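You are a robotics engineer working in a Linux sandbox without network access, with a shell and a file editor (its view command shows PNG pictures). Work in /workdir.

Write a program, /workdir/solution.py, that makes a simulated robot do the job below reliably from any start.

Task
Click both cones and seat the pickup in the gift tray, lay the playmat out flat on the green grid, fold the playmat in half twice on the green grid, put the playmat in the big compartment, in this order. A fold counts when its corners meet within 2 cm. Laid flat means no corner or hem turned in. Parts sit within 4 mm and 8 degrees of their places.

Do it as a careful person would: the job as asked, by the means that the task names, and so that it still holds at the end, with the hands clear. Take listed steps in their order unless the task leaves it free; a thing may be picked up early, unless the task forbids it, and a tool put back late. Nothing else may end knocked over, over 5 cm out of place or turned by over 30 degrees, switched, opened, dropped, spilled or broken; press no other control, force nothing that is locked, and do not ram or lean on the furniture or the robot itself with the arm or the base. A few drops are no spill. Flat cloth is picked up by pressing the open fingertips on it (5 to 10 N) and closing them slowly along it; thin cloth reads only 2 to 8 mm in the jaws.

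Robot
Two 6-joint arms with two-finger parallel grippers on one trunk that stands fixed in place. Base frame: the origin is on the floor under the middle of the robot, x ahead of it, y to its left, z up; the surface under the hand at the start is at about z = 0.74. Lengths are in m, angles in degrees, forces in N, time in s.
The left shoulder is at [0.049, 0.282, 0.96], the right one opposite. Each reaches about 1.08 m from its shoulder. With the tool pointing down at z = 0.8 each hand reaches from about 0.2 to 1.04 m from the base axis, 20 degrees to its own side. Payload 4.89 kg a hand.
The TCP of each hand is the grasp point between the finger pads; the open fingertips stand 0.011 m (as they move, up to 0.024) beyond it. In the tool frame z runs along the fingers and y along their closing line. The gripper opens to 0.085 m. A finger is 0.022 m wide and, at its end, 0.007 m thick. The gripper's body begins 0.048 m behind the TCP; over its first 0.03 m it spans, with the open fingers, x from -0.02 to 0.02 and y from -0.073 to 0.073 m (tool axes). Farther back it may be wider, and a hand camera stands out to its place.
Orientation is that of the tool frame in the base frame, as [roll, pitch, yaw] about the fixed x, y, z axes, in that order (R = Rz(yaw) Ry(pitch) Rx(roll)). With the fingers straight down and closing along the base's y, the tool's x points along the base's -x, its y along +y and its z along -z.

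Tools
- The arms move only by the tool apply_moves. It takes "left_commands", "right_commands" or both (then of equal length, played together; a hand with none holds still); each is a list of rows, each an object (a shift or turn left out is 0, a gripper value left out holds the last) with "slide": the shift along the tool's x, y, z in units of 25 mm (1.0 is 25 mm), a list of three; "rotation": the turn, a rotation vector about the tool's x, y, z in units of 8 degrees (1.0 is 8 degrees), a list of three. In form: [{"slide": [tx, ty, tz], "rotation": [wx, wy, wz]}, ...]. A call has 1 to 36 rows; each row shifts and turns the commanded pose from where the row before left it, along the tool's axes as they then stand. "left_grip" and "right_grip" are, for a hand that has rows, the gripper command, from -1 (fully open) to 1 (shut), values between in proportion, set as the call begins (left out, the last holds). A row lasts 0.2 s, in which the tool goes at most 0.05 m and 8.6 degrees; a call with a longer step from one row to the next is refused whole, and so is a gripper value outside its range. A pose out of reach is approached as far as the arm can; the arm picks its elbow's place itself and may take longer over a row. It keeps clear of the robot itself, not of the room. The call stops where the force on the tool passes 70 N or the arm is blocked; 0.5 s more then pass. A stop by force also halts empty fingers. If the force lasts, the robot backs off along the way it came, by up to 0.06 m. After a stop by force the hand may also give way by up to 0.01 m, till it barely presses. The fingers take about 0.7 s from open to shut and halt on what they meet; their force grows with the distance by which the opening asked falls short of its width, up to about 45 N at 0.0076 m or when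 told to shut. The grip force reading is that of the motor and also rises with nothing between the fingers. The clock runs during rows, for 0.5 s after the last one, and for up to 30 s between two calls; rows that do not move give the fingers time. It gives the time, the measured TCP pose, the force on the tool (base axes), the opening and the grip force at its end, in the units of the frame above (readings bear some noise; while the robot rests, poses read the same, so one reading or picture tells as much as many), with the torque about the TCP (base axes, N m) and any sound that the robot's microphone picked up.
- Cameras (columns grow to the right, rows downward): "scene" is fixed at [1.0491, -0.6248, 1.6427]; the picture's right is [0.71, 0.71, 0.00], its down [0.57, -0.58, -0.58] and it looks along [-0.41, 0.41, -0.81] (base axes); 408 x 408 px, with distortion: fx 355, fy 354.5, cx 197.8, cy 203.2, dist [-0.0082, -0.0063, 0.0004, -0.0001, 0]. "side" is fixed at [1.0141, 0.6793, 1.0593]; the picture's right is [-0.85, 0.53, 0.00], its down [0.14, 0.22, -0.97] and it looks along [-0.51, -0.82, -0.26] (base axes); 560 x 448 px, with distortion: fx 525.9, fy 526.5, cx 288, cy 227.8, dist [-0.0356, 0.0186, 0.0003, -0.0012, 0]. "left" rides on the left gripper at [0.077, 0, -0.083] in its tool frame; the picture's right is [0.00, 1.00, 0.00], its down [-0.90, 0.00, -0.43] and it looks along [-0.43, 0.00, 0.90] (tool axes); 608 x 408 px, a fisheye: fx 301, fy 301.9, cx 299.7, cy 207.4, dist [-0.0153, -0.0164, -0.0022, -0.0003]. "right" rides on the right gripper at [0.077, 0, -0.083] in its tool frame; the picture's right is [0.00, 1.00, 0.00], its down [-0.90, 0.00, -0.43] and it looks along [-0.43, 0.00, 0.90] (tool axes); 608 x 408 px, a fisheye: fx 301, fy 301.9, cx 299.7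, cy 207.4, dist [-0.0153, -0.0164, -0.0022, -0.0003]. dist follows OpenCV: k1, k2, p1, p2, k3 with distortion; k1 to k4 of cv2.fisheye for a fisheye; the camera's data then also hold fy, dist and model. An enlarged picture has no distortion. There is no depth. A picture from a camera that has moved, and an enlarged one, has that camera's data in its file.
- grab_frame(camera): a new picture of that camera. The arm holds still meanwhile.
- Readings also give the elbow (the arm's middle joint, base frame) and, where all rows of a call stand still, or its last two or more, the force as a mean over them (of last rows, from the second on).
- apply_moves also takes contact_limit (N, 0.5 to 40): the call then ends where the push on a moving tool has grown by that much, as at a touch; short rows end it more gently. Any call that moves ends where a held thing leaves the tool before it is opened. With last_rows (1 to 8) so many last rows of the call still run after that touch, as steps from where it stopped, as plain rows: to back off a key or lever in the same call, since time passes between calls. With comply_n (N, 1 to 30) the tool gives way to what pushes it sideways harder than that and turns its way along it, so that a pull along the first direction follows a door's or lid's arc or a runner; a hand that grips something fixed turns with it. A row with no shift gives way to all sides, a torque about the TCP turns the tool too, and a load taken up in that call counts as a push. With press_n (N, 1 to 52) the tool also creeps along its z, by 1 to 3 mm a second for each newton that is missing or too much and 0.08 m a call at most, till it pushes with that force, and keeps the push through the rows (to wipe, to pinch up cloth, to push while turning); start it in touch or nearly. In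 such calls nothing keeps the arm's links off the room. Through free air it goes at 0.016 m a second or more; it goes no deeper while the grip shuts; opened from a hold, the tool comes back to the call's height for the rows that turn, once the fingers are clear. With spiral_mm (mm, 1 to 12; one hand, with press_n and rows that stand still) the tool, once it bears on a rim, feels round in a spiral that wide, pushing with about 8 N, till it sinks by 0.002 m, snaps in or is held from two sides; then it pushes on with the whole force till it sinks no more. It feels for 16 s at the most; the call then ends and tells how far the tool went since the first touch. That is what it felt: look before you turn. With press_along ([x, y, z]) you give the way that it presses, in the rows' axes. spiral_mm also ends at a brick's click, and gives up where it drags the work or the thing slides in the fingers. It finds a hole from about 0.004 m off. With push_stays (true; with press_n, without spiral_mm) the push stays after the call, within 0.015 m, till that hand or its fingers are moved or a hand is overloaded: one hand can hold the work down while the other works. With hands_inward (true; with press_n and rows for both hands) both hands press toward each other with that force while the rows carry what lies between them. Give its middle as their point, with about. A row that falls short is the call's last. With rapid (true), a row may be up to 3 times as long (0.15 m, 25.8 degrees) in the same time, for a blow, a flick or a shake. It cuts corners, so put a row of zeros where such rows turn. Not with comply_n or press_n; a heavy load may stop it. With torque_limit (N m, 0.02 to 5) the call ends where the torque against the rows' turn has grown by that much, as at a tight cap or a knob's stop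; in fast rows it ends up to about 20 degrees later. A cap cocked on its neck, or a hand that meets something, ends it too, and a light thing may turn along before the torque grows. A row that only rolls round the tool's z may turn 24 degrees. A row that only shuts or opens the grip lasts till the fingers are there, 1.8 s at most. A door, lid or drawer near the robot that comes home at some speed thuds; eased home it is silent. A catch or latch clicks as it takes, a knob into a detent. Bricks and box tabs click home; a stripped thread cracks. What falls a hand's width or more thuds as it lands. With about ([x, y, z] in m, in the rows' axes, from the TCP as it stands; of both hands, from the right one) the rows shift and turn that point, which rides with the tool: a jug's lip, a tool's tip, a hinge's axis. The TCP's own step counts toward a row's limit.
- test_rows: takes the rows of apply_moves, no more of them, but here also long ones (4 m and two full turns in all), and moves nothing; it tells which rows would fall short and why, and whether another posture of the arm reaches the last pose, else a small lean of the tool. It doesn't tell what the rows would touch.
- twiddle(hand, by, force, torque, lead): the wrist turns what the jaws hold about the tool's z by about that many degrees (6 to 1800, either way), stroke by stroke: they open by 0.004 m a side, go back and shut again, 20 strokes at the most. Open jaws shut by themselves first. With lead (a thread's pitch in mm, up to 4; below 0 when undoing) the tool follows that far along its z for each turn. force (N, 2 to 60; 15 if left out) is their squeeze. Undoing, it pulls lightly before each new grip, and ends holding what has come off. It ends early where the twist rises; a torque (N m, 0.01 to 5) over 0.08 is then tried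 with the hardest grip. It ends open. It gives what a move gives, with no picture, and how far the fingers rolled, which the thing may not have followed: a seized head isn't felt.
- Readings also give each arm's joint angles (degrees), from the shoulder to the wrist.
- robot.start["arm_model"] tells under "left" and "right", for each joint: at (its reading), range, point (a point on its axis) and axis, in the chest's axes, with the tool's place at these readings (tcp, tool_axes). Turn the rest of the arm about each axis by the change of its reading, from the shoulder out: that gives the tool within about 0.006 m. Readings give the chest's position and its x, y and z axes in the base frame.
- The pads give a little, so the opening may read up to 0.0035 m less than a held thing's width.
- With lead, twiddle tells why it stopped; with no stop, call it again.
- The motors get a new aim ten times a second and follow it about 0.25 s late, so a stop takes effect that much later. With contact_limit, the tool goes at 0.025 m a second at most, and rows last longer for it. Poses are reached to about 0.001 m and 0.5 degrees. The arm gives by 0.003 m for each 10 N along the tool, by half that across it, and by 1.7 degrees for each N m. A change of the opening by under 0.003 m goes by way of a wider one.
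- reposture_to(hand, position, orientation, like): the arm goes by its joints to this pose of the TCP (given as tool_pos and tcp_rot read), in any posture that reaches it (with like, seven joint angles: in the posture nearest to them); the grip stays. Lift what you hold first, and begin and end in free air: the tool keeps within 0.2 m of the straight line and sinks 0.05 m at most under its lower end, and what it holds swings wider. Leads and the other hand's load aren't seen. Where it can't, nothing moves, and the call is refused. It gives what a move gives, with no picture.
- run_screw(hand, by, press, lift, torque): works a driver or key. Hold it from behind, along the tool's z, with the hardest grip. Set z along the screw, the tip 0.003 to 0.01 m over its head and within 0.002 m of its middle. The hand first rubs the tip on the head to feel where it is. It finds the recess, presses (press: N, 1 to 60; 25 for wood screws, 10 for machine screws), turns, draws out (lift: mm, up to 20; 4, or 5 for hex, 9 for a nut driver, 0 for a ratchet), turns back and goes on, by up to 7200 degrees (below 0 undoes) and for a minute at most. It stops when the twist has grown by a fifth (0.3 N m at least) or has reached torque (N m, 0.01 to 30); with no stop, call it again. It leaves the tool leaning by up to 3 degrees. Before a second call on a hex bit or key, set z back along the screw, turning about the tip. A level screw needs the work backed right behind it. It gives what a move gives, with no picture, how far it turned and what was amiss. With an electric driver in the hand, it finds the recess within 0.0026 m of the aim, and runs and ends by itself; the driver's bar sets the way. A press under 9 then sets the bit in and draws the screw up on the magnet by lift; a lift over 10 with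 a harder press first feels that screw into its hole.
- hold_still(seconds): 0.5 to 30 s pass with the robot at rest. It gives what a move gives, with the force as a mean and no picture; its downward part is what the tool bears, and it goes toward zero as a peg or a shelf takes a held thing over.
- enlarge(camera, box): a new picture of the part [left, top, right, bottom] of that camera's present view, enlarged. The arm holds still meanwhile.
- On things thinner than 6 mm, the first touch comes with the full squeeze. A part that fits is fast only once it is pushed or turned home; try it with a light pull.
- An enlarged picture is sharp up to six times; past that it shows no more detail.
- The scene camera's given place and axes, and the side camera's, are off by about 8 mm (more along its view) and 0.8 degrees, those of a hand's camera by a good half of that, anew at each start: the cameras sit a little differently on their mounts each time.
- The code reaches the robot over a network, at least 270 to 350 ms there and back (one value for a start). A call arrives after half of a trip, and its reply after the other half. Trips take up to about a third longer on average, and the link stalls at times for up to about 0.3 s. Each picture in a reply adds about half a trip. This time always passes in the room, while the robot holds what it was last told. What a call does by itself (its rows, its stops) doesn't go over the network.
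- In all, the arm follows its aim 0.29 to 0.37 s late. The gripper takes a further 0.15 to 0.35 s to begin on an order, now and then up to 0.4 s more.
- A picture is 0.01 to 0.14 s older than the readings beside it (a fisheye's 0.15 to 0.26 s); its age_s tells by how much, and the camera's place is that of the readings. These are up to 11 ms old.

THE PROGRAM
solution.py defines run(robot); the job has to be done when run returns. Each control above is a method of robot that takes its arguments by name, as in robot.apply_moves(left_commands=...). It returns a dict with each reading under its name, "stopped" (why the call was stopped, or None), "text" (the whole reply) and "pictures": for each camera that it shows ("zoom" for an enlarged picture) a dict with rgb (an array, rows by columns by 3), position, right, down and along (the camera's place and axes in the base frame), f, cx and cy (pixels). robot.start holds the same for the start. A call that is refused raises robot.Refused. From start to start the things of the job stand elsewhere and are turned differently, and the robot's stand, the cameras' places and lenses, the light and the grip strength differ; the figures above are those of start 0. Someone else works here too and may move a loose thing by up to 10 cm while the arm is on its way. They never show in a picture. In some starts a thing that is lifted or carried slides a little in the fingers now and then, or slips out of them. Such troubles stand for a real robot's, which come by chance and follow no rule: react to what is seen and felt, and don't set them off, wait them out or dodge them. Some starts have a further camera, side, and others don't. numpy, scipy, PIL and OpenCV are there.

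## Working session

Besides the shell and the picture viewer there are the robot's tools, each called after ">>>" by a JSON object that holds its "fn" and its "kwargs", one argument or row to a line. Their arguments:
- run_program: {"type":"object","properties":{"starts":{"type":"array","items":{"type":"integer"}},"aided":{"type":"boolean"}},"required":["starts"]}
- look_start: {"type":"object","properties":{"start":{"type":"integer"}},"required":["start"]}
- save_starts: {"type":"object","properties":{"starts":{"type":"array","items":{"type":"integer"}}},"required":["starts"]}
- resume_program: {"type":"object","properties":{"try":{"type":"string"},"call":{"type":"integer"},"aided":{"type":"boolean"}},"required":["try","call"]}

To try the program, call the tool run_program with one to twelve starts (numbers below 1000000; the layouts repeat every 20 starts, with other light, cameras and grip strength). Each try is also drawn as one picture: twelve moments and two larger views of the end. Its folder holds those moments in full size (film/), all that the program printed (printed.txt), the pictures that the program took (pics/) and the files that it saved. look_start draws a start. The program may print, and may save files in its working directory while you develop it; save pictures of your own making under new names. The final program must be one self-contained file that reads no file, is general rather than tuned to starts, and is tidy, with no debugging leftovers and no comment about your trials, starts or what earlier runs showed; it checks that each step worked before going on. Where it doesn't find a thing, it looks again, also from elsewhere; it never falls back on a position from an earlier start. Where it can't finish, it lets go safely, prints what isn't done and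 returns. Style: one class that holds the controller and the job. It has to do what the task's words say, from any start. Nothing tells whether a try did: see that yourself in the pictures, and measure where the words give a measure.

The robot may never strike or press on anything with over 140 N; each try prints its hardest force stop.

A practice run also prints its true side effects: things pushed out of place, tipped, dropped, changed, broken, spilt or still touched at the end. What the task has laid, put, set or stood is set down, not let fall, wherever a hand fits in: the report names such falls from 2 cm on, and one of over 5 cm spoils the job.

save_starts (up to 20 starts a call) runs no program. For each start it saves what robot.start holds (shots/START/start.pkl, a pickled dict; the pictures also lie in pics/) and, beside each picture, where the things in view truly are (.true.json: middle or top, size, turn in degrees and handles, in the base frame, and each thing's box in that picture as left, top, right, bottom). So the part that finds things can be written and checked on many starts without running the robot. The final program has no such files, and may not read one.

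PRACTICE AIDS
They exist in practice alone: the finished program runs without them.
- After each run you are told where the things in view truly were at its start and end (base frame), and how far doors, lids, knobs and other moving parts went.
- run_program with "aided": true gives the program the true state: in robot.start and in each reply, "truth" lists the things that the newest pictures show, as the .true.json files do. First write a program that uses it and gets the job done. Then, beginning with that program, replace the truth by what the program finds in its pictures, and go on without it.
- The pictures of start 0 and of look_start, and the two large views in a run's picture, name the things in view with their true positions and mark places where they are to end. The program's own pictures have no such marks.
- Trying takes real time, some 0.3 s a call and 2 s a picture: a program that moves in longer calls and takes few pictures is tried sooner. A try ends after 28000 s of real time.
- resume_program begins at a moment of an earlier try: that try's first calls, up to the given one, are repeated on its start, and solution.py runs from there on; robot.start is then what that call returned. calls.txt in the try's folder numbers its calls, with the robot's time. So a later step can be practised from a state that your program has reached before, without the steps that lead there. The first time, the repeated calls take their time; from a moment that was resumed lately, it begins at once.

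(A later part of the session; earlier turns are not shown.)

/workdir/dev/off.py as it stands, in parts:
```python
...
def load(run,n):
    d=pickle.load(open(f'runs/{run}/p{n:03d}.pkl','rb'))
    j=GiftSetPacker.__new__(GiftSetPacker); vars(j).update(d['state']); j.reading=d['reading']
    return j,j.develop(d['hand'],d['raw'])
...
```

```bash
cd /workdir && cat src/c_survey.py
```

```text
    # ---------------------------------------------------------------- survey

    def find_grid(self, pics):
        """Middle and turn of the green grid, from its colour."""
        points = lattice(np.array([0.7, 0, 0]), (1.0, 1.6), 0.004)
        green = np.any([sample(pic, colour(pic, 'teal'), at_height(points, TABLE)) > 0.5 for pic in pics], 0)
        found = patches(grown(shrunk(green, 2), 2), 6, 2000)
        if not found:
            return None
        middle, size, yaw = cv2.minAreaRect(points[found[0]].astype(np.float32))
        if abs(wrap(yaw, 180)) > 45:
            size, yaw = size[::-1], yaw + 90
        return np.array([*middle, wrap(yaw, 180)]) if np.abs(size - GRID).max() < 0.04 else None

    def grid_marks(self, pic):
        """Points on the grid's inner lines, as rows of: pixel, the grid axis across the line, the line's offset."""
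        step = 0.0005
        points = at_height(lattice(self.grid, GRID, step), TABLE)
        green = shrunk(sample(pic, colour(pic, 'teal'), points) > 0.5, 6)
        light = np.log(sample(pic, pic['rgb'].sum(-1), points) + 0.05)
        marks = []
        for axis, cells in enumerate(GRID_CELLS):
            flip = (lambda a: a.swapaxes(0, axis))
            ridge, usable, where = -ndimage.gaussian_filter(flip(light), (2, 5), order=(2, 0)), flip(green), flip(points)
            for line, j in itertools.product(range(1, cells), range(30, ridge.shape[1] - 30, 24)):
                first = round((len(ridge) - 1) * line / cells) - 36
                profile = ridge[first:first + 73, j]
                i = int(np.argmax(profile))
                if usable[first:first + 73, j].all() and 0 < i < 72 and profile[i] > 5 * np.median(np.abs(profile)):
                    a, b, c = profile[i - 1:i + 2]
                    p, q = where[first + i, j], where[first + i + 1, j]
                    marks.append([*project(pic, p + (q - p) * (a - c) / (a - 2 * b + c) / 2), axis,
                                  (line / cells - 0.5) * GRID[axis]])
        return np.array(marks).reshape(-1, 4)

    def calibrate(self, pics):
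        """Finds both cameras' true mounts and the grid's place, such that all views agree on the grid's lines."""
        marks = [self.grid_marks(pic) for pic in pics]

        def misfit(x):
            errors = [x[:12] / np.tile([0.004] * 3 + [0.008] * 3, 2) * 0.3]
            for pic, m in zip(pics, marks):
                view = self.mounted(pic, x[6 * HANDS.index(pic['hand']):][:6])
                local = turned(on_plane(view, m[:, :2]) - x[12:14], -x[14] * 100)
                errors.append((np.where(m[:, 2] == 0, local[:, 0], local[:, 1]) - m[:, 3]) * 1000)
            return np.concatenate(errors)

        fit = least_squares(misfit, np.r_[np.zeros(12), self.grid / [1, 1, 100]], loss='soft_l1', f_scale=0.3, x_scale=0.01)
        self.mount = {'left': fit.x[:6], 'right': fit.x[6:12]}
        self.grid = fit.x[12:] * [1, 1, 100]
        self.log('calib', [len(m) for m in marks], np.median(np.abs(fit.fun)).round(3), (fit.x[:12] * 1000).round(1), self.grid.round(4))
        good = [pic['hand'] for pic, m in zip(pics, marks) if len(m) > 40]
        return np.median(np.abs(fit.fun)) < 0.5 and all(good.count(hand) >= 3 for hand in HANDS)

    def sweep(self, stops):
        """Pictures from both hands at each stop (x, the left hand's y, the right hand's y, z, the left hand's yaw)."""
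        pics = []
        for x, left, right, z, yaw in stops:
            goals = {'left': pose((x, left), z, yaw), 'right': pose((x, right), z, -yaw)}
            for hand, goal in goals.items():
                while self.slack(hand, goal) < 0.01:
                    goal[:2] += 0.02 * (self.base[hand][:2] - goal[:2])
            self.travel(goals, settle=1, grips=dict.fromkeys(HANDS, OPEN))
            pics += [self.look(hand) for hand in HANDS]
        return pics

    def survey(self):
        """Finds the grid, calibrates the cameras on it, and finds the gift tray and the parts."""
        self.balance_colours()
        pics = list(self.first.values())
        for stop in [(0.52, 0.25, -0.25, TABLE + 0.36, 0), (0.65, 0.2, -0.2, TABLE + 0.36, 0), None]:
            self.grid = self.find_grid(pics)
            if self.grid is not None:
                break
            require(stop, 'the green grid was not found')
            pics += self.sweep([stop])
        x, y = self.grid[:2]
        for stops in ([(x, y + 0.17, y - 0.17, TABLE + 0.22, -75), (x - 0.12, y + 0.28, y - 0.24, TABLE + 0.33, 0),
                       (x + 0.02, y + 0.2, y - 0.2, TABLE + 0.22, 40)],
                      [(x - 0.05, y + 0.36, y + 0.02, TABLE + 0.25, -30), (x - 0.05, y - 0.02, y - 0.36, TABLE + 0.25, -30)]):
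            pics += self.sweep(stops)
            calibrated = self.calibrate(pics)
            if calibrated:
                break
        require(calibrated, 'the hand cameras could not be calibrated on the grid')
        return [self.mounted(pic, self.mount[pic['hand']]) for pic in pics]

    def search(self, find):
        """Looks over the table from more and more places till find(pictures) gives something."""
        x, y = self.grid[:2]
        pics = []
        for stop in [(x - 0.08, y + 0.22, y - 0.22, TABLE + 0.33, 0), (x - 0.1, y + 0.45, y - 0.45, TABLE + 0.3, 0),
                     (x + 0.08, y + 0.2, y - 0.2, TABLE + 0.25, 0), (x, y + 0.3, y - 0.3, TABLE + 0.25, -70)]:
            pics += self.sweep([stop])
            found = find(pics)
            if found is not None:
                return found
        return None

    def spot_tray(self, pics):
        """Middle and turn of the gift tray from its blue outline; its -y end is the one with the white insert."""
        fits = []
        for pic in pics:
            for body in patches(colour(pic, 'blue') & ~pic['hidden'], 1, 1500)[:2]:
                mask = ndimage.binary_propagation(body, np.ones((3, 3)), (body | colour(pic, 'bluish')) & ~shrunk(pic['hidden'], 1))
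                middle, size, yaw = cv2.minAreaRect(on_plane(pic, outline(mask), TABLE + 0.02).astype(np.float32))
                if min(size) < 0.18 or max(size) > 0.45:
                    continue
                for start in (yaw, yaw + 90):
                    place, turn, misfit = fit_outline(pic, [(mask, TRAY_BOX)], at_height(middle, TABLE), spin(start), (0, 1, 5), 0.001)
                    frame = np.array([*place[:2], yaw_of(turn)])
                    ends = [sample(pic, mask, at_height(lattice(np.r_[self.in_tray((0, y), frame), frame[2]], (0.2, 0.04), 0.005), INSERT_TOP)).mean()
                            for y in (INSERT_Y, -INSERT_Y)]
                    if abs(ends[0] - ends[1]) > 0.4:
                        fits.append((misfit, frame + [0, 0, 180 * (ends[0] > ends[1])]))
        misfit, frame = min(fits, key=lambda fit: fit[0], default=(1, None))
        return frame if misfit < 0.005 else None

    def in_tray(self, local, frame=None):
        frame = self.tray if frame is None else frame
        return frame[:2] + turned(local, frame[2])

    def fit_insert(self, pic, frame):
        """Refines the tray's frame on the seams and the inner edge of the white insert; None if they don't show."""
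        step, inner = 0.00025, INSERT_Y + INSERT_DEPTH / 2
        across = np.arange(-0.006, 0.006, step)
        probes = [((side * POCKET[0] / 2, INSERT_Y + y), 0) for side in (-1, 1) for y in (-0.028, -0.025, -0.022, 0.022, 0.026, 0.03, 0.034)]
        probes += [((x, inner), 1) for x in np.arange(-0.1, 0.101, 0.01)]
        hits = []
        for local, axis in probes:
            line = local + across[:, None] * np.eye(2)[axis]
            strip = line[:, None] + np.linspace(-0.001, 0.001, 5)[:, None] * np.eye(2)[1 - axis]
            red = np.log(sample(pic, pic['rgb'][..., 0], at_height(self.in_tray(strip, frame), INSERT_TOP)).mean(1) + 0.05)
            signal = ndimage.gaussian_filter1d(red, 2, order=2 - axis, mode='nearest') * (-1 if axis else 1)
            i = int(np.argmax(signal))
            if 3 < i < len(line) - 4 and red[:4].min() > math.log(0.3) and signal[i] > (0.04 if axis else 0.004) and (axis or red[-4:].min() > math.log(0.3)):
                hits.append((self.in_tray(line[i], frame), axis, local[axis]))
        axes = [axis for _, axis, _ in hits]
        if axes.count(0) < 4 or axes.count(1) < 6:
            return None

        def misfit(x):
            return [(turned(point - x[:2], -x[2])[axis] - offset) * 1000 for point, axis, offset in hits]

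        fit = least_squares(misfit, frame, loss='cauchy', f_scale=0.3, x_scale=[0.001, 0.001, 0.3])
        agree = np.abs(fit.fun) < 0.6
        self.log('insert', fit.x.round(4), axes.count(0), axes.count(1), agree.mean().round(2))
        return fit.x if all(agree[np.array(axes) == axis].sum() >= 4 for axis in (0, 1)) and agree.mean() > 0.6 else None

    def part_masks(self, pic, kind, scale):
        """Patches of a picture that may be a cone or the pickup, as lists of masks; scale is in pixels a metre."""
        if kind == 'cone':
            lime = grown(colour(pic, 'lime') & (pic['hsv'][..., 1] > 0.3), 0.004 * scale)
            masks = patches(colour(pic, 'orange'), 0.012 * scale, 8e-5 * scale ** 2)
            return [[m] for m in masks if (m & lime).sum() < 0.5 * m.sum() and np.median(pic['hsv'][m][:, 0]) > 12]
        blue, yellow = colour(pic, 'blue'), colour(pic, 'yellow')
        roofs = patches(shrunk(yellow, 1) & grown(blue, 0.012 * scale), 0.002 * scale, 5e-5 * scale ** 2)
        bodies = patches(blue | yellow, 0.004 * scale, 5e-4 * scale ** 2)
        return [[body, grown(roof, 2) & yellow] for roof in roofs for body in bodies if (body & roof).any()]

    def fit_part(self, pic, kind, masks, level=TABLE, free_height=False):
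        """Place, turn and misfit of a cone or the pickup that stands upright at about this level."""
        middle, size, yaw = cv2.minAreaRect(on_plane(pic, outline(masks[0]), level + 0.012).astype(np.float32))
        if max(size) > 0.12:
            return at_height(middle, level), spin(0), 1.0
        free = (0, 1, 2) if free_height else (0, 1)
        if kind == 'cone':
            return fit_outline(pic, [(masks[0], CONE)], at_height(middle, level), spin(0), free)
        yaw += 90 * (size[0] < size[1])
        return min((fit_outline(pic, list(zip(masks, (PICKUP, ROOF))), at_height(middle, level), spin(start), free + (5,))
                    for start in (yaw, yaw + 180)), key=lambda fit: fit[2])

    def spot_parts(self, pics, kind):
        """Upright cones or pickups on the table, best seen first, as (x, y, yaw)."""
        sightings = []
        for pic in pics:
            scale = pic['focus'][0] / (pic['position'][2] - TABLE) * 0.7
            for masks in self.part_masks(pic, kind, scale):
                place, turn, misfit = self.fit_part(pic, kind, masks)
                slant = norm(place[:2] - pic['position'][:2]) / (pic['position'][2] - TABLE)
                if misfit < 0.003 and slant < 1.3 and -0.25 < place[0] - self.grid[0] < 0.4:
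                    sightings.append((misfit + 0.001 * slant, np.array([*place[:2], yaw_of(turn)])))
        found = []
        for score, frame in sorted(sightings, key=lambda s: s[0]):
            if all(norm(frame[:2] - other[:2]) > 0.024 for other in found):
                found.append(frame)
                self.log('spot', kind, frame.round(3), round(score, 4))
        return found
```

```bash
cd /workdir && cat src/d_parts.py; cat dev/tail.py dev/e4.py dev/build.sh dev/off.py; ls runs | tail -20
```

```text
    # ------------------------------------------------------- cones and pickup

    def hover(self, hand, xy, yaw=0.0, z=TABLE + 0.12, grip=OPEN):
        self.travel({hand: pose(xy, z, yaw)}, settle=2, grips={hand: grip})

    def reaches(self, hand, xy):
        return self.slack(hand, pose(xy, TABLE + 0.16)) > 0.004

    def free_grid(self, pics):
        """Points on the grid and how far each is from whatever stands on it, or from its edge."""
        step = 0.004
        points = lattice(self.grid, GRID + 4 * step, step)
        bare = np.any([sample(pic, colour(pic, 'teal'), at_height(points, TABLE)) > 0.5 for pic in pics], 0)
        bare = ndimage.binary_closing(bare) & (outside(self.grid, GRID, points) < 0)
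        return points, ndimage.distance_transform_edt(bare) * step

    def see_part(self, hand, kind, near, levels=(TABLE, TABLE + TOY_TRAY_FLOOR)):
        """Place and turn of the upright part closest to near, and the enlarged picture; None if there is none."""
        pic = self.zoom(hand, at_height(near, levels[0] + 0.01), 0.06)
        scale = pic['focus'][0] / (pic['position'][2] - levels[0])
        found = []
        for masks in self.part_masks(pic, kind, scale)[:3]:
            place, turn, misfit = self.fit_part(pic, kind, masks, levels[0], free_height=True)
            level = min(levels, key=lambda z: abs(z + 0.0005 - place[2]))
            self.log('see', kind, place.round(4), round(yaw_of(turn), 1), round(misfit, 5))
            if misfit < 0.0008 and abs(level - place[2]) < 0.004:
                found.append(self.fit_part(pic, kind, masks, level)[:2])
        return (*min(found, key=lambda fit: norm(fit[0][:2] - near[:2])), pic) if found else None

    def cone_yaw(self, pic, place):
        """The turn of the hand that keeps its fingers best clear of what stands round a cone."""
        hue, saturation, value = np.moveaxis(pic['hsv'], -1, 0)
        taken = ~colour(pic, 'teal') & ((saturation > 0.3) | (value < 0.55 * np.percentile(value, 90)))
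        taken &= ~grown(silhouette(pic, place + CONE), 8) & ~pic['hidden']

        def cost(yaw):
            fingers = [lattice(np.r_[place[:2] + turned((0, y), yaw), yaw], (0.034, 0.03), 0.002) for y in (-0.03, 0.03)]
            return sample(pic, taken, at_height(np.vstack(fingers), place[2] + 0.02)).mean() + abs(yaw) / 2000

        return min(range(-90, 91, 15), key=cost)

    def pickup_yaws(self, hand, place, turn):
        """The hand's turn for taking the pickup, and the pickup's turn in the pocket: bonnet to the tray's -x if the wrist allows."""
        options = []
        for flip, reverse in itertools.product((0, 180), (180, 0)):
            take, put = wrap(yaw_of(turn) + flip), wrap(self.tray[2] + reverse + flip)
            fits = self.can_turn(hand, pose(place, 0, take)) and self.can_turn(hand, pose(self.slot(0), 0, put))
            options.append((not fits, reverse == 0, abs(take) + abs(put), take, self.tray[2] + reverse))
        return min(options)[3:]

    def grasp(self, hand, kind, near):
        """Takes the part that stands near a point; gives its place and turn in the tool frame, or None."""
        yaw = 0
        for _ in range(4):
            self.hover(hand, near, yaw)
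            seen = self.see_part(hand, kind, near)
            if seen is None or not self.reaches(hand, seen[0]):
                return None
            place, turn, pic = seen
            wanted = self.cone_yaw(pic, place) if kind == 'cone' else self.pickup_yaws(hand, place, turn)[0]
            if norm(place[:2] - near[:2]) < 0.012 and abs(wanted - yaw) < 35:
                break
            near, yaw = place, wanted
        width, opening = (0.014, 0.04) if kind == 'cone' else (0.029, 0.05)
        goal = pose(place, place[2] + 0.013 + tip_length(width), wanted)
        self.go(hand, goal + [0, 0, 0.035, 0, 0, 0], grip=opening, speed=0.15, settle=2)
        self.go(hand, goal, contact_limit=5, settle=1)
        if not self.reading['stopped']:
            self.rest([hand], grip=0)
        self.say('grasp', hand)
        now = self.measured(hand)
        if abs(self.width(hand) - width) > 0.004:
            self.let_go(hand, opening)
            return None
        back = attitude(now).inv()
        self.go(hand, self.raised(hand, 0.05), speed=0.12, settle=1)
        return self.see_held(hand, kind, (back.apply(place - now[:3]), back * (turn if kind == 'pickup' else spin(wanted)), self.width(hand)))

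    def let_go(self, hand, opening):
        self.rest([hand], grip=opening)
        self.go(hand, self.raised(hand, 0.07), speed=0.15)

    def see_held(self, hand, kind, held):
        """How the part now sits in the jaws (place and turn in the tool frame, opening); None if it is gone."""
        if self.width(hand) < 0.005:
            return None
        now = self.measured(hand)
        tool = attitude(now)
        place, turn = now[:3] + tool.apply(held[0]), tool * held[1]
        if kind == 'cone':
            place += turn.apply([0, 0, (self.width(hand) - held[2]) / CONE_TAPER])
        pic = self.zoom(hand, place + [0, 0, 0.012], 0.03 if kind == 'cone' else 0.045)
        if kind == 'cone':
            shapes = [(colour(pic, 'shaded orange'), CONE)]
        else:
            shapes = [(colour(pic, 'blue') | colour(pic, 'yellow'), PICKUP), (colour(pic, 'yellow'), ROOF)]
        for margin in (50, 14):
            near = grown(silhouette(pic, place + turn.apply(shapes[0][1])), margin) & ~shrunk(pic['hidden'], 3)
            cut = [(grown(shrunk(mask & near, 2), 2), model) for mask, model in shapes]
            if min(mask.sum() for mask, _ in cut) < 300:
                return None
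            place, turn, misfit = fit_outline(pic, cut, place, turn, (0, 1, 4), 0.0002)
        new = tool.inv().apply(place - now[:3]), tool.inv() * turn, self.width(hand)
        self.log('held', held[0].round(4), new[0].round(4), (held[1].inv() * new[1]).as_rotvec(degrees=True).round(1), round(misfit, 5))
        return new

    def holding_at(self, held, xy, z, yaw):
        """The hand pose that brings the held part to this place and turn; a lean of a few degrees is left as it is."""
        goal = pose_of(np.zeros(3), spin(yaw) * held[1].inv())
        if norm(goal[4:]) < 3:
            goal[4:] = 0
        goal[:3] = at_height(xy, z) - attitude(goal).apply(held[0])
        return goal

    def held_yaw(self, hand, held):
        return yaw_of(attitude(self.aim[hand]) * held[1])

    def slot(self, x):
        return self.in_tray((x, INSERT_Y))

    def see_insert(self, hand):
        """Renews the tray's frame from close by; if the tray has been moved, finds it anew and says False."""
        frame = self.fit_insert(self.zoom(hand, at_height(self.slot(0), INSERT_TOP), 0.12), self.tray)
        if frame is not None:
            self.tray = frame
            return True
        back = self.aim[hand][:2] + 0.15 * (self.base[hand][:2] - self.aim[hand][:2])
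        self.travel({hand: pose(back, TABLE + 0.27, self.aim[hand][3])}, settle=1)
        frame = self.spot_tray([self.look(hand)])
        if frame is not None:
            self.tray = frame
        return False

    def line_up(self, hand, kind, held, x, yaw, height):
        """Brings the held part to this height over its slot, by sight of both; gives how it is held, or None."""
        for _ in range(4):
            self.travel({hand: self.holding_at(held, self.slot(x), INSERT_TOP + 0.045, yaw())}, TABLE + 0.125, settle=2)
            before = self.slot(x)
            if self.width(hand) < 0.005:
                return None
            if self.see_insert(hand) and norm(self.slot(x) - before) < 0.015:
                break
        else:
            require(False, 'the insert of the gift tray could not be made out')
        self.go(hand, self.holding_at(held, self.slot(x), INSERT_TOP + height + 0.008, yaw()), speed=0.1, settle=2)
        held = self.see_held(hand, kind, held)
        if held is not None:
            self.home_in(hand, self.holding_at(held, self.slot(x), INSERT_TOP + height, yaw()))
        return held

    def sunk(self, hand, held):
        """How far the held part's foot is below the top of the insert."""
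        now = self.measured(hand)
        return INSERT_TOP - now[2] - attitude(now).apply(held[0])[2]

    def click_cone(self, hand, held, x):
        """Pushes the held cone onto its peg; tells whether it clicked."""
        yaw = float(np.clip(self.held_yaw(hand, held), -20, 20))
        for _ in range(3):
            held = self.line_up(hand, 'cone', held, x, lambda: yaw, PEG_HEIGHT + 0.003)
            if held is None:
                return False
            self.feel_down(hand, PEG_HEIGHT + 0.007, force=6, speed=0.012)
            self.say('touch %.4f' % self.sunk(hand, held), hand)
            if not self.heard('snap') and self.sunk(hand, held) < -0.005:
                self.rest([hand], 3, press_n=12, spiral_mm=4)
                self.say('spiral %.4f' % self.sunk(hand, held), hand)
            for force in (16, 28):
                if not self.heard('snap') and self.sunk(hand, held) > -0.007:
                    self.rest([hand], 3, press_n=force)
                    self.say('press %.4f' % self.sunk(hand, held), hand)
            if self.heard('snap') or self.sunk(hand, held) > -0.001:
                self.let_go(hand, 0.04)
                return True
            self.go(hand, self.raised(hand, 0.03), speed=0.06)
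        self.set_down(hand, held, self.free_spot())
        return False

    def seat_pickup(self, hand, held):
        """Lowers the held pickup into its pocket; tells whether it went in."""
        reverse = min((180, 0), key=lambda r: (not self.can_turn(hand, self.holding_at(held, self.slot(0), 0, self.tray[2] + r)), -r))
        for _ in range(3):
            held = self.line_up(hand, 'pickup', held, 0, lambda: self.tray[2] + reverse, 0.003)
            if held is None:
                return False
            self.feel_down(hand, POCKET_DEPTH + 0.006, force=3, speed=0.012)
            self.say('touch %.4f' % self.sunk(hand, held), hand)
            if self.sunk(hand, held) > POCKET_DEPTH / 2:
                self.let_go(hand, 0.045)
                return True
            self.go(hand, self.raised(hand, 0.03), speed=0.06)
        self.set_down(hand, held, self.free_spot())
        return False

    def is_seated(self, hand, kind, x):
        """Looks whether a part sits in its slot."""
        level = INSERT_TOP - (POCKET_DEPTH if kind == 'pickup' else 0)
        self.hover(hand, self.slot(x), self.aim[hand][3], TABLE + 0.15)
        self.see_insert(hand)
        seen = self.see_part(hand, kind, self.slot(x), (level,))
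        if seen is None:
            return False
        askew = abs(wrap(yaw_of(seen[1]) - self.tray[2], 180)) if kind == 'pickup' else 0
        self.log('seated', kind, (seen[0][:2] - self.slot(x)).round(4), round(askew, 1))
        return norm(seen[0][:2] - self.slot(x)) < 0.0035 and askew < 6

    def free_spot(self):
        """A bare place on the grid that both hands reach."""
        points, room = self.room
        points, room = points[::4, ::4].reshape(-1, 2), room[::4, ::4].ravel()
        room = np.minimum(room, outside(self.tray, TRAY, points))
        usable = [k for k in np.argsort(-room) if all(self.reaches(hand, points[k] + [0.02, 0]) for hand in HANDS)]
        require(usable and room[usable[0]] > 0.04, 'there is no free place to set a part down')
        return points[usable[0]]

    def set_down(self, hand, held, xy):
        """Stands the held part on the table."""
        self.travel({hand: self.holding_at(held, xy, TABLE + 0.015, self.held_yaw(hand, held) - self.aim[hand][3])}, TABLE + 0.125, settle=1)
        self.feel_down(hand, 0.025)
        self.let_go(hand, 0.05)

    def next_part(self, kind):
        """Where the next loose part of this kind stands; looks round for it if that isn't known."""
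        def loose(pics):
            self.room = self.free_grid(pics)
            return [p for p in self.spot_parts(pics, kind) if outside(self.tray, TRAY, p) > 0] or None

        if not self.loose[kind]:
            self.loose[kind] = self.search(loose)
        require(self.loose[kind], f'the {kind} was not found')
        return self.loose[kind].pop(0)

    def pack_part(self, kind, x):
        """Gets a cone or the pickup into the slot at x along the insert."""
        for _ in range(8):
            near = self.next_part(kind)
            able = [hand for hand in HANDS[::-1] if self.reaches(hand, near)]
            require(able, f'the {kind} is out of reach')
            hand = max(able, key=lambda h: min(self.slack(h, pose(p, TABLE + 0.16)) for p in (near, self.slot(x))))
            held = self.grasp(hand, kind, near)
            if held is None:
                self.loose[kind] = []
            elif not self.reaches(hand, self.slot(x)):
                spot = self.free_spot()
                self.set_down(hand, held, spot)
                self.loose[kind].insert(0, spot)
            elif (self.click_cone(hand, held, x) if kind == 'cone' else self.seat_pickup(hand, held)) and self.is_seated(hand, kind, x):
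                return
            else:
                self.loose[kind] = []
        require(False, f'the {kind} could not be put in its place')

    def pack_parts(self):
        pics = self.survey()
        self.room = self.free_grid(pics)
        self.tray = self.spot_tray(pics)
        if self.tray is None:
            self.tray = self.search(self.spot_tray)
        require(self.tray is not None, 'the gift tray was not found')
        self.loose = {kind: self.spot_parts(pics, kind) for kind in ('cone', 'pickup')}
        for kind, x in (('cone', -PEG_X), ('cone', PEG_X), ('pickup', 0)):
            self.pack_part(kind, x)

    # ---- dev only
    def log(self, *a):
        print(round(self.reading['clock'], 1), *a)

    def say(self, tag, h):
        l = self.reading
        extra = [x for x in l['text'].split('\n') if not x.startswith(('left', 'right', 'clock', 'chest'))]
        print(round(l['clock'], 1), tag, h, self.measured(h).round(4).tolist(), 'F', l[h + '_force'], 'w', l[h + '_gripper_width'], 'gf', l[h + '_grip_force'], extra)

import pickle as _pk
np.set_printoptions(suppress=True, linewidth=200)
_dev = GiftSetPacker.develop
_count = [0]
def _develop(self, hand, raw):
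    _count[0] += 1
    _pk.dump({'hand': hand, 'raw': raw, 'reading': {k: v for k, v in self.reading.items() if k != 'pictures'},
              'state': {k: v for k, v in vars(self).items() if k not in ('robot', 'reading', 'first')}}, open(f'p{_count[0]:03d}.pkl', 'wb'))
    self.pic_no = _count[0]
    return _dev(self, hand, raw)
GiftSetPacker.develop = _develop
def run(robot):
    j = GiftSetPacker(robot)
    j.pack_parts()
    j.travel({h: j.parking(h) for h in HANDS}, settle=1)
    _pk.dump({k: v for k, v in vars(j).items() if k not in ('robot', 'reading')}, open('state.pkl', 'wb'))
#!/bin/bash
cd /workdir; cat src/[a-y]_*.py dev/tail.py "$@" > solution.py; python3 -m py_compile solution.py
import sys,json,pickle,time,glob
sys.path.insert(0,'dev'); from mont import mont
exec(''.join(open(f).read() for f in sorted(glob.glob('src/[a-y]_*.py'))))
np.set_printoptions(suppress=True, linewidth=200)
GiftSetPacker.log=lambda s,*a: print(*a)
GiftSetPacker.say=lambda s,*a: None
def load(run,n):
    d=pickle.load(open(f'runs/{run}/p{n:03d}.pkl','rb'))
    j=GiftSetPacker.__new__(GiftSetPacker); vars(j).update(d['state']); j.reading=d['reading']
    return j,j.develop(d['hand'],d['raw'])
def bgr(p): return (p['rgb'][...,::-1]*255).astype(np.uint8).copy()
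def edge(im,m,c): im[m&~shrunk(m,1)]=c
002_start0
003_start0
004_start0
005_start0
006_start0
008_start0
008_start7
009_start0
009_start12
009_start19
009_start9
```

View /workdir/start0/pics/000_scene.png

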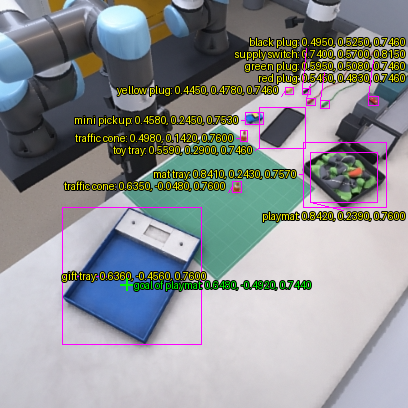

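```bash
cd /workdir && ls runs/009_start0 runs/009_start0/film runs/006_start0 | head -120; tail -5 runs/009_start0/calls.txt; tail -3 runs/009_start12/calls.txt; tail -3 runs/009_start19/calls.txt; cat shots/0/pics/*scene.true.json | head -120; cat dev/mont.py
```

```text
runs/006_start0:
calls.txt
film
film.png
pics
printed.txt
solution.py
x_ins0.pkl
x_ins0.png
x_ins1.pkl
x_ins1.png
x_ins2.pkl
x_ins2.png
x_ins3.pkl
x_ins3.png
x_ins4.pkl
x_ins4.png
x_left0.pkl
x_left0.png
x_left1.pkl
x_left1.png
x_left2.pkl
x_left2.png
x_left3.pkl
x_left3.png
x_leftz0.pkl
x_leftz0.png
x_leftz1.pkl
x_leftz1.png
x_leftz2.pkl
x_leftz2.png
x_leftz3.pkl
x_leftz3.png
x_right0.pkl
x_right0.png
x_right1.pkl
x_right1.png
x_right2.pkl
x_right2.png
x_right3.pkl
x_right3.png
x_rightz0.pkl
x_rightz0.png
x_rightz1.pkl
x_rightz1.png
x_rightz2.pkl
x_rightz2.png
x_rightz3.pkl
x_rightz3.png

runs/009_start0:
calls.txt
film
film.png
p001.pkl
p002.pkl
p003.pkl
p004.pkl
p005.pkl
p006.pkl
p007.pkl
p008.pkl
p009.pkl
p010.pkl
p011.pkl
p012.pkl
p013.pkl
p014.pkl
p015.pkl
p016.pkl
p017.pkl
p018.pkl
p019.pkl
p020.pkl
p021.pkl
p022.pkl
p023.pkl
p024.pkl
p025.pkl
p026.pkl
p027.pkl
p028.pkl
p029.pkl
p030.pkl
p031.pkl
p032.pkl
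p033.pkl
pics
printed.txt
solution.py
state.pkl

runs/009_start0/film:
00_0s.png
01_19s.png
02_32s.png
03_43s.png
04_57s.png
05_71s.png
06_88s.png
07_98s.png
08_111s.png
09_126s.png
10_144s.png
11_160s.png
82 153.6 s apply_moves
83 155.6 s apply_moves
84 155.9 s enlarge
85 156.5 s enlarge
86 159.8 s apply_moves
88 158.2 s enlarge
89 158.7 s enlarge
90 162.8 s apply_moves
91 175.2 s enlarge
92 175.7 s enlarge
93 179.2 s apply_moves
{"time_s": 0.0, "things": [{"name": "gift tray", "centre": [0.636, -0.456, 0.76], "size": [0.24, 0.31, 0.041], "yaw": -161.0, "tilt": 0, "foot_top_z": [0.74, 0.781], "box": [62, 207, 201, 344]}, {"name": "mini pickup", "centre": [0.458, 0.245, 0.753], "size": [0.066, 0.032, 0.027], "yaw": -110.0, "tilt": 0, "foot_top_z": [0.74, 0.767], "box": [245, 112, 263, 124]}, {"name": "traffic cone", "centre": [0.635, -0.048, 0.76], "size": [0.025, 0.025, 0.04], "yaw": 138.0, "tilt": 0, "foot_top_z": [0.74, 0.78], "box": [232, 181, 241, 192]}, {"name": "traffic cone", "centre": [0.498, 0.142, 0.76], "size": [0.025, 0.025, 0.04], "yaw": -6.0, "tilt": 0, "foot_top_z": [0.74, 0.78], "box": [240, 130, 247, 141]}, {"name": "playmat", "centre": [0.842, 0.239, 0.76], "corners": [[0.752, 0.178, 0.775], [0.908, 0.14, 0.775], [0.938, 0.299, 0.748], [0.79, 0.345, 0.745]], "top_z": 0.789, "own_corners": [[0.79, 0.345, 0.745], [0.774, 0.167, 0.746], [0.895, 0.133, 0.778], [0.919, 0.321, 0.745]], "lies_open": 0.29, "box": [310, 152, 377, 202]}, {"name": "green grid", "top": [0.6, -0.09, 0.74], "size": [0.46, 0.42], "yaw": 90.0}, {"name": "big compartment", "top": [0.648, -0.492, 0.744], "size": [0.234, 0.227], "yaw": -161.0}, {"name": "toy tray", "centre": [0.559, 0.29, 0.746], "size": [0.21, 0.085, 0.012], "yaw": -81.0, "tilt": 0, "foot_top_z": [0.74, 0.752], "box": [259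, 107, 305, 148]}, {"name": "mat tray", "centre": [0.841, 0.243, 0.757], "size": [0.19, 0.19, 0.035], "yaw": -101.0, "tilt": 0, "foot_top_z": [0.74, 0.775], "box": [303, 142, 386, 207]}, {"name": "red plug", "centre": [0.545, 0.483, 0.746], "size": [0.013, 0.013, 0.053], "yaw": 0.0, "tilt": 90, "foot_top_z": [0.738, 0.754], "box": [306, 98, 315, 105]}, {"name": "green plug", "centre": [0.595, 0.508, 0.746], "size": [0.013, 0.013, 0.053], "yaw": 0.0, "tilt": 90, "foot_top_z": [0.738, 0.754], "box": [320, 100, 329, 108]}, {"name": "yellow plug", "centre": [0.445, 0.478, 0.746], "size": [0.013, 0.013, 0.053], "yaw": 0.0, "tilt": 90, "foot_top_z": [0.738, 0.754], "box": [285, 87, 293, 94]}, {"name": "supply switch", "centre": [0.74, 0.57, 0.815], "handles": [[0.741, 0.57, 0.819]], "moves": "turns", "axis": [0.0, -1.0, 0.0], "pivot": [0.74, 0.57, 0.812], "now": -12.0, "shut_open": [-12.0, 12.0], "box": [368, 96, 378, 105]}, {"name": "black plug", "centre": [0.495, 0.525, 0.746], "size": [0.013, 0.013, 0.048], "yaw": 0.0, "tilt": 90, "foot_top_z": [0.738, 0.754], "box": [302, 88, 310, 94]}]}import sys,cv2,numpy as np
def mont(files,cols,out,scale=1.0):
    ims=[cv2.imread(f) if isinstance(f,str) else f for f in files]
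    ims=[cv2.resize(i,None,fx=scale,fy=scale,interpolation=cv2.INTER_AREA if scale<1 else cv2.INTER_CUBIC) for i in ims]
    h=max(i.shape[0] for i in ims); w=max(i.shape[1] for i in ims)
    rows=(len(ims)+cols-1)//cols
    M=np.zeros((rows*h,cols*w,3),np.uint8)
    for k,i in enumerate(ims):
        M[(k//cols)*h:(k//cols)*h+i.shape[0],(k%cols)*w:(k%cols)*w+i.shape[1]]=i
    cv2.imwrite(out,M)
if __name__=='__main__':
    mont(sys.argv[4:],int(sys.argv[2]),sys.argv[1],float(sys.argv[3]))
```

```bash
cd /workdir && ls runs/00[2-5]_start0 | head -80; python3 - <<'E'
import json,glob
for s in range(20):
    th={}
    for f in glob.glob(f'shots/{s}/pics/*.true.json'):
        for t in json.load(open(f))['things']: th[t['name']]=t
    g=th['green grid']; gt=th['gift tray']; mt=th['mat tray']; tt=th.get('toy tray'); 
    print(s,'grid',g['top'][:2],g['yaw'],'gift',gt['centre'][:2],gt['yaw'],'mat',mt['centre'][:2],mt['yaw'],'toy',tt and tt['centre'][:2],tt and tt['yaw'], [n for n in th if n not in ('green grid','gift tray','mat tray','toy tray','mini pickup','traffic cone','playmat','big compartment') and 'plug' not in n])
E
```

```text
runs/002_start0:
calls.txt
film
film.png
pics
printed.txt
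solution.py
x_car.pkl
x_car.png
x_carz.pkl
x_carz.png
x_cone.pkl
x_cone.png
x_conez.pkl
x_conez.png
x_ins.pkl
x_ins.png
x_insz.pkl
x_insz.png
x_mat.pkl
x_mat.png
x_matz.pkl
x_matz.png
x_sidez.pkl
x_sidez.png

runs/003_start0:
calls.txt
film
film.png
pics
printed.txt
solution.py
x_hang.pkl
x_hang.png
x_hangr.pkl
x_hangr.png
x_hangs.pkl
x_hangs.png
x_pinch.pkl
x_pinch.png

runs/004_start0:
calls.txt
film
film.png
pics
printed.txt
solution.py
x_hang.pkl
x_hang.png
x_hangr.pkl
x_hangr.png
x_hangs.pkl
x_hangs.png
x_pinch.pkl
x_pinch.png

runs/005_start0:
calls.txt
film
film.png
pics
printed.txt
solution.py
x_hang.pkl
x_hang.png
x_hangr.pkl
x_hangr.png
x_hangs.pkl
x_hangs.png
x_pinch.pkl
x_pinch.png
x_pre.pkl
x_pre.png
0 grid [0.6, -0.09] 90.0 gift [0.636, -0.456] -161.0 mat [0.841, 0.243] -101.0 toy [0.559, 0.29] -81.0 ['supply switch']
1 grid [0.7, -0.09] 90.0 gift [0.74, -0.462] -163.0 mat [0.842, 0.223] -106.0 toy [0.662, 0.254] -88.0 ['supply switch']
2 grid [0.6, -0.09] 90.0 gift [0.625, -0.431] -109.0 mat [0.831, 0.218] -91.0 toy [0.565, 0.162] -90.0 ['supply switch']
3 grid [0.7, 0.01] 90.0 gift [0.718, -0.3] 165.0 mat [0.832, 0.339] -85.0 toy [0.642, 0.395] -89.0 []
4 grid [0.6, 0.01] 90.0 gift [0.599, -0.481] -149.0 mat [0.779, 0.33] -90.0 toy [0.507, 0.379] -70.0 []
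5 grid [0.55, 0.01] 90.0 gift [0.533, -0.251] 43.0 mat [0.744, 0.288] -125.0 toy [0.496, 0.355] -84.0 ['supply switch']
6 grid [0.65, -0.04] 90.0 gift [0.682, -0.251] -31.0 mat [0.856, 0.275] -96.0 toy [0.601, 0.331] -78.0 []
7 grid [0.65, -0.14] 90.0 gift [0.651, -0.385] 20.0 mat [0.863, 0.145] -110.0 toy [0.64, 0.241] -86.0 []
8 grid [0.6, -0.09] 90.0 gift [0.597, -0.211] -105.0 mat [0.818, 0.237] -83.0 toy [0.593, 0.247] -90.0 ['supply switch']
9 grid [0.55, -0.04] 90.0 gift [0.599, -0.516] -143.0 mat [0.779, 0.263] -61.0 toy [0.524, 0.281] -99.0 []
10 grid [0.65, 0.01] 90.0 gift [0.651, -0.315] -24.0 mat [0.862, 0.279] -74.0 toy [0.604, 0.321] -70.0 ['supply switch']
11 grid [0.7, -0.04] 90.0 gift [0.643, -0.152] 164.0 mat [0.921, 0.226] -109.0 toy [0.683, 0.326] -85.0 ['supply switch']
12 grid [0.55, 0.01] 90.0 gift [0.577, -0.056] -171.0 mat [0.706, 0.32] -99.0 toy [0.522, 0.356] -96.0 ['supply switch']
13 grid [0.6, -0.14] 90.0 gift [0.679, -0.476] -108.0 mat [0.748, 0.148] -99.0 toy [0.544, 0.163] -87.0 ['supply switch']
14 grid [0.7, 0.01] 90.0 gift [0.649, -0.231] 6.0 mat [0.913, 0.327] -79.0 toy [0.636, 0.254] -79.0 []
15 grid [0.65, 0.06] 90.0 gift [0.613, -0.143] 7.0 mat [0.794, 0.363] -74.0 toy [0.61, 0.4] -90.0 ['supply switch']
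16 grid [0.65, 0.01] 90.0 gift [0.657, -0.196] -171.0 mat [0.886, 0.288] -73.0 toy [0.628, 0.345] -81.0 []
17 grid [0.7, -0.04] 90.0 gift [0.789, -0.392] -103.0 mat [0.851, 0.226] -75.0 toy [0.67, 0.307] -91.0 []
18 grid [0.55, -0.09] 90.0 gift [0.571, -0.51] -77.0 mat [0.717, 0.19] -76.0 toy [0.498, 0.282] -74.0 ['supply switch']
19 grid [0.7, -0.09] 90.0 gift [0.73, -0.484] -173.0 mat [0.887, 0.208] -116.0 toy [0.673, 0.295] -80.0 []
```

```bash
cd /workdir && ls dev; cat dev/base.py | head -80; cat runs/005_start0/printed.txt | head -40
```

```text
base.py
build.sh
e1.py
e2.py
e3.py
e4.py
geo.py
mont.py
off.py
summ.py
t1.py
t2.py
t3.py
t4.py
t5.py
t6.py
t7.py
tail.py
import math, time, pickle
import cv2
import numpy as np
from scipy.spatial.transform import Rotation as Rot, Slerp

TABLE = 0.74


def down(yaw, lean=0.0):
    """Fingers down; yaw 0 has the closing line along base y and the camera on the robot's side."""
    return Rot.from_euler('z', yaw, degrees=True) * Rot.from_euler('y', 180 - lean, degrees=True)


class Base:
    def __init__(self, robot):
        self.robot = robot
        self.last = robot.start
        self.grip = {'left': -1.0, 'right': -1.0}
        self.n = 0
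        self.cmd = {h: (self.pos(h), self.rot(h)) for h in ('left', 'right')}

    def pos(self, h):
        return np.array(self.last[h + '_tool_pos'], float)

    def rot(self, h):
        return Rot.from_euler('xyz', self.last[h + '_tcp_rot'], degrees=True)

    def truth(self, name, rep=None):
        return [t for t in (rep or self.robot.start)['truth'] if t['name'] == name]

    def rows(self, h, path):
        p, r = self.cmd[h]
        out = []
        for q, s in path:
            out.append({'slide': (r.inv().apply(q - p) / 0.025).tolist(),
                        'rotation': ((r.inv() * s).as_rotvec(degrees=True) / 8).tolist()})
            p, r = q, s
        return out

    def move(self, left=None, right=None, step=0.04, turn=8.0, hold=0, grips=None, **kw):
        """left/right: list of (pos, rot) waypoints, same count."""
        goals = {h: w for h, w in (('left', left), ('right', right)) if w is not None}
        cur = {h: self.cmd[h] for h in goals}
        paths = {h: [] for h in goals}
        for k in range(len(next(iter(goals.values())))):
            nxt = {h: (np.array(w[k][0], float) if w[k][0] is not None else cur[h][0], w[k][1] if w[k][1] is not None else cur[h][1]) for h, w in goals.items()}
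            n = max(max(np.linalg.norm(nxt[h][0] - cur[h][0]) / step, math.degrees((cur[h][1].inv() * nxt[h][1]).magnitude()) / turn) for h in goals)
            n = max(1, math.ceil(n))
            for h in goals:
                dr = (cur[h][1].inv() * nxt[h][1]).as_rotvec()
                for i in range(1, n + 1):
                    paths[h].append((cur[h][0] + (nxt[h][0] - cur[h][0]) * i / n, cur[h][1] * Rot.from_rotvec(dr * i / n)))
            cur = nxt
        for h in goals:
            paths[h] += [paths[h][-1]] * hold
        n = len(next(iter(paths.values())))
        for a in range(0, n, 36):
            args = dict(kw)
            for h in goals:
                args[h + '_commands'] = self.rows(h, paths[h][a:a + 36])
                if grips and h in grips:
                    args[h + '_grip'] = grips[h]
            self.last = self.robot.apply_moves(**args)
            for h in goals:
                self.cmd[h] = paths[h][a:a + 36][-1]
                if self.last['stopped'] or 'press_n' in kw:
                    self.cmd[h] = (self.pos(h), self.rot(h))
            if self.last['stopped']:
                print('stopped:', self.last['stopped'])
                break
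        return self.last

    def go(self, h, p=None, r=None, grip=None, **kw):
        return self.move(**{h: [(p, r)]}, grips=None if grip is None else {h: grip}, **kw)

    def snap(self, cam, name, box=None):
        rep = self.robot.grab_frame(camera=cam) if box is None else self.robot.enlarge(camera=cam, box=box)
        pic = rep['pictures'][cam if box is None else 'zoom']
        cv2.imwrite(f'x_{name}.png', pic['rgb'][..., ::-1])
        pickle.dump(rep, open(f'x_{name}.pkl', 'wb'))
down 4.4 left [0.7881, 0.2585, 0.7903] [-179.9, 0.2, 168.9] F [0.2, 0.4, 0.5] w 0.0604 gf 0.0 None
down 6.3 left [0.7874, 0.2555, 0.7704] [-179.9, 0.2, 168.9] F [-0.5, -0.2, 0.6] w 0.0604 gf 0.2 None
shut 13.1 left [0.7883, 0.256, 0.7748] [179.9, 0.3, 168.9] F [-0.1, 1.5, 8.2] w 0.0064 gf 21.1 None
43.394686698913574
up 16.0 left [0.786, 0.256, 0.8993] [-179.8, 0.1, 168.9] F [0.1, 0.1, -0.9] w 0.0047 gf 10.9 None
 {'centre': [0.836, 0.241, 0.816], 'top_z': 0.911, 'own_corners': [[0.77, 0.295, 0.831], [0.761, 0.293, 0.761], [0.895, 0.133, 0.78], [0.904, 0.323, 0.745]], 'lies_open': 0.22}
up 19.3 left [0.7365, 0.2543, 1.1478] [-179.9, 0.1, 168.9] F [0.0, 1.0, -0.3] w 0.0047 gf 10.5 None
 {'centre': [0.765, 0.245, 1.044], 'top_z': 1.159, 'own_corners': [[0.722, 0.293, 1.079], [0.697, 0.26, 1.006], [0.782, 0.203, 0.874], [0.727, 0.287, 0.942]], 'lies_open': 0.11}
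68.60231328010559
up 22.6 left [0.7751, 0.0265, 1.1342] [-179.9, 0.4, 176.1] F [0.6, 0.2, -1.0] w 0.0047 gf 11.3 None
 {'centre': [0.805, 0.021, 1.03], 'top_z': 1.145, 'own_corners': [[0.755, 0.061, 1.064], [0.734, 0.021, 0.992], [0.831, -0.021, 0.861], [0.762, 0.058, 0.927]], 'lies_open': 0.11}
89.09047055244446
```

```bash
cd /workdir && python3 dev/mont.py /tmp/m.png 3 1 runs/002_start0/x_matz.png runs/005_start0/x_pre.png runs/005_start0/x_pinch.png runs/005_start0/x_hang.png runs/005_start0/x_hangr.png runs/005_start0/x_hangs.png
```

```text
(no output)
```

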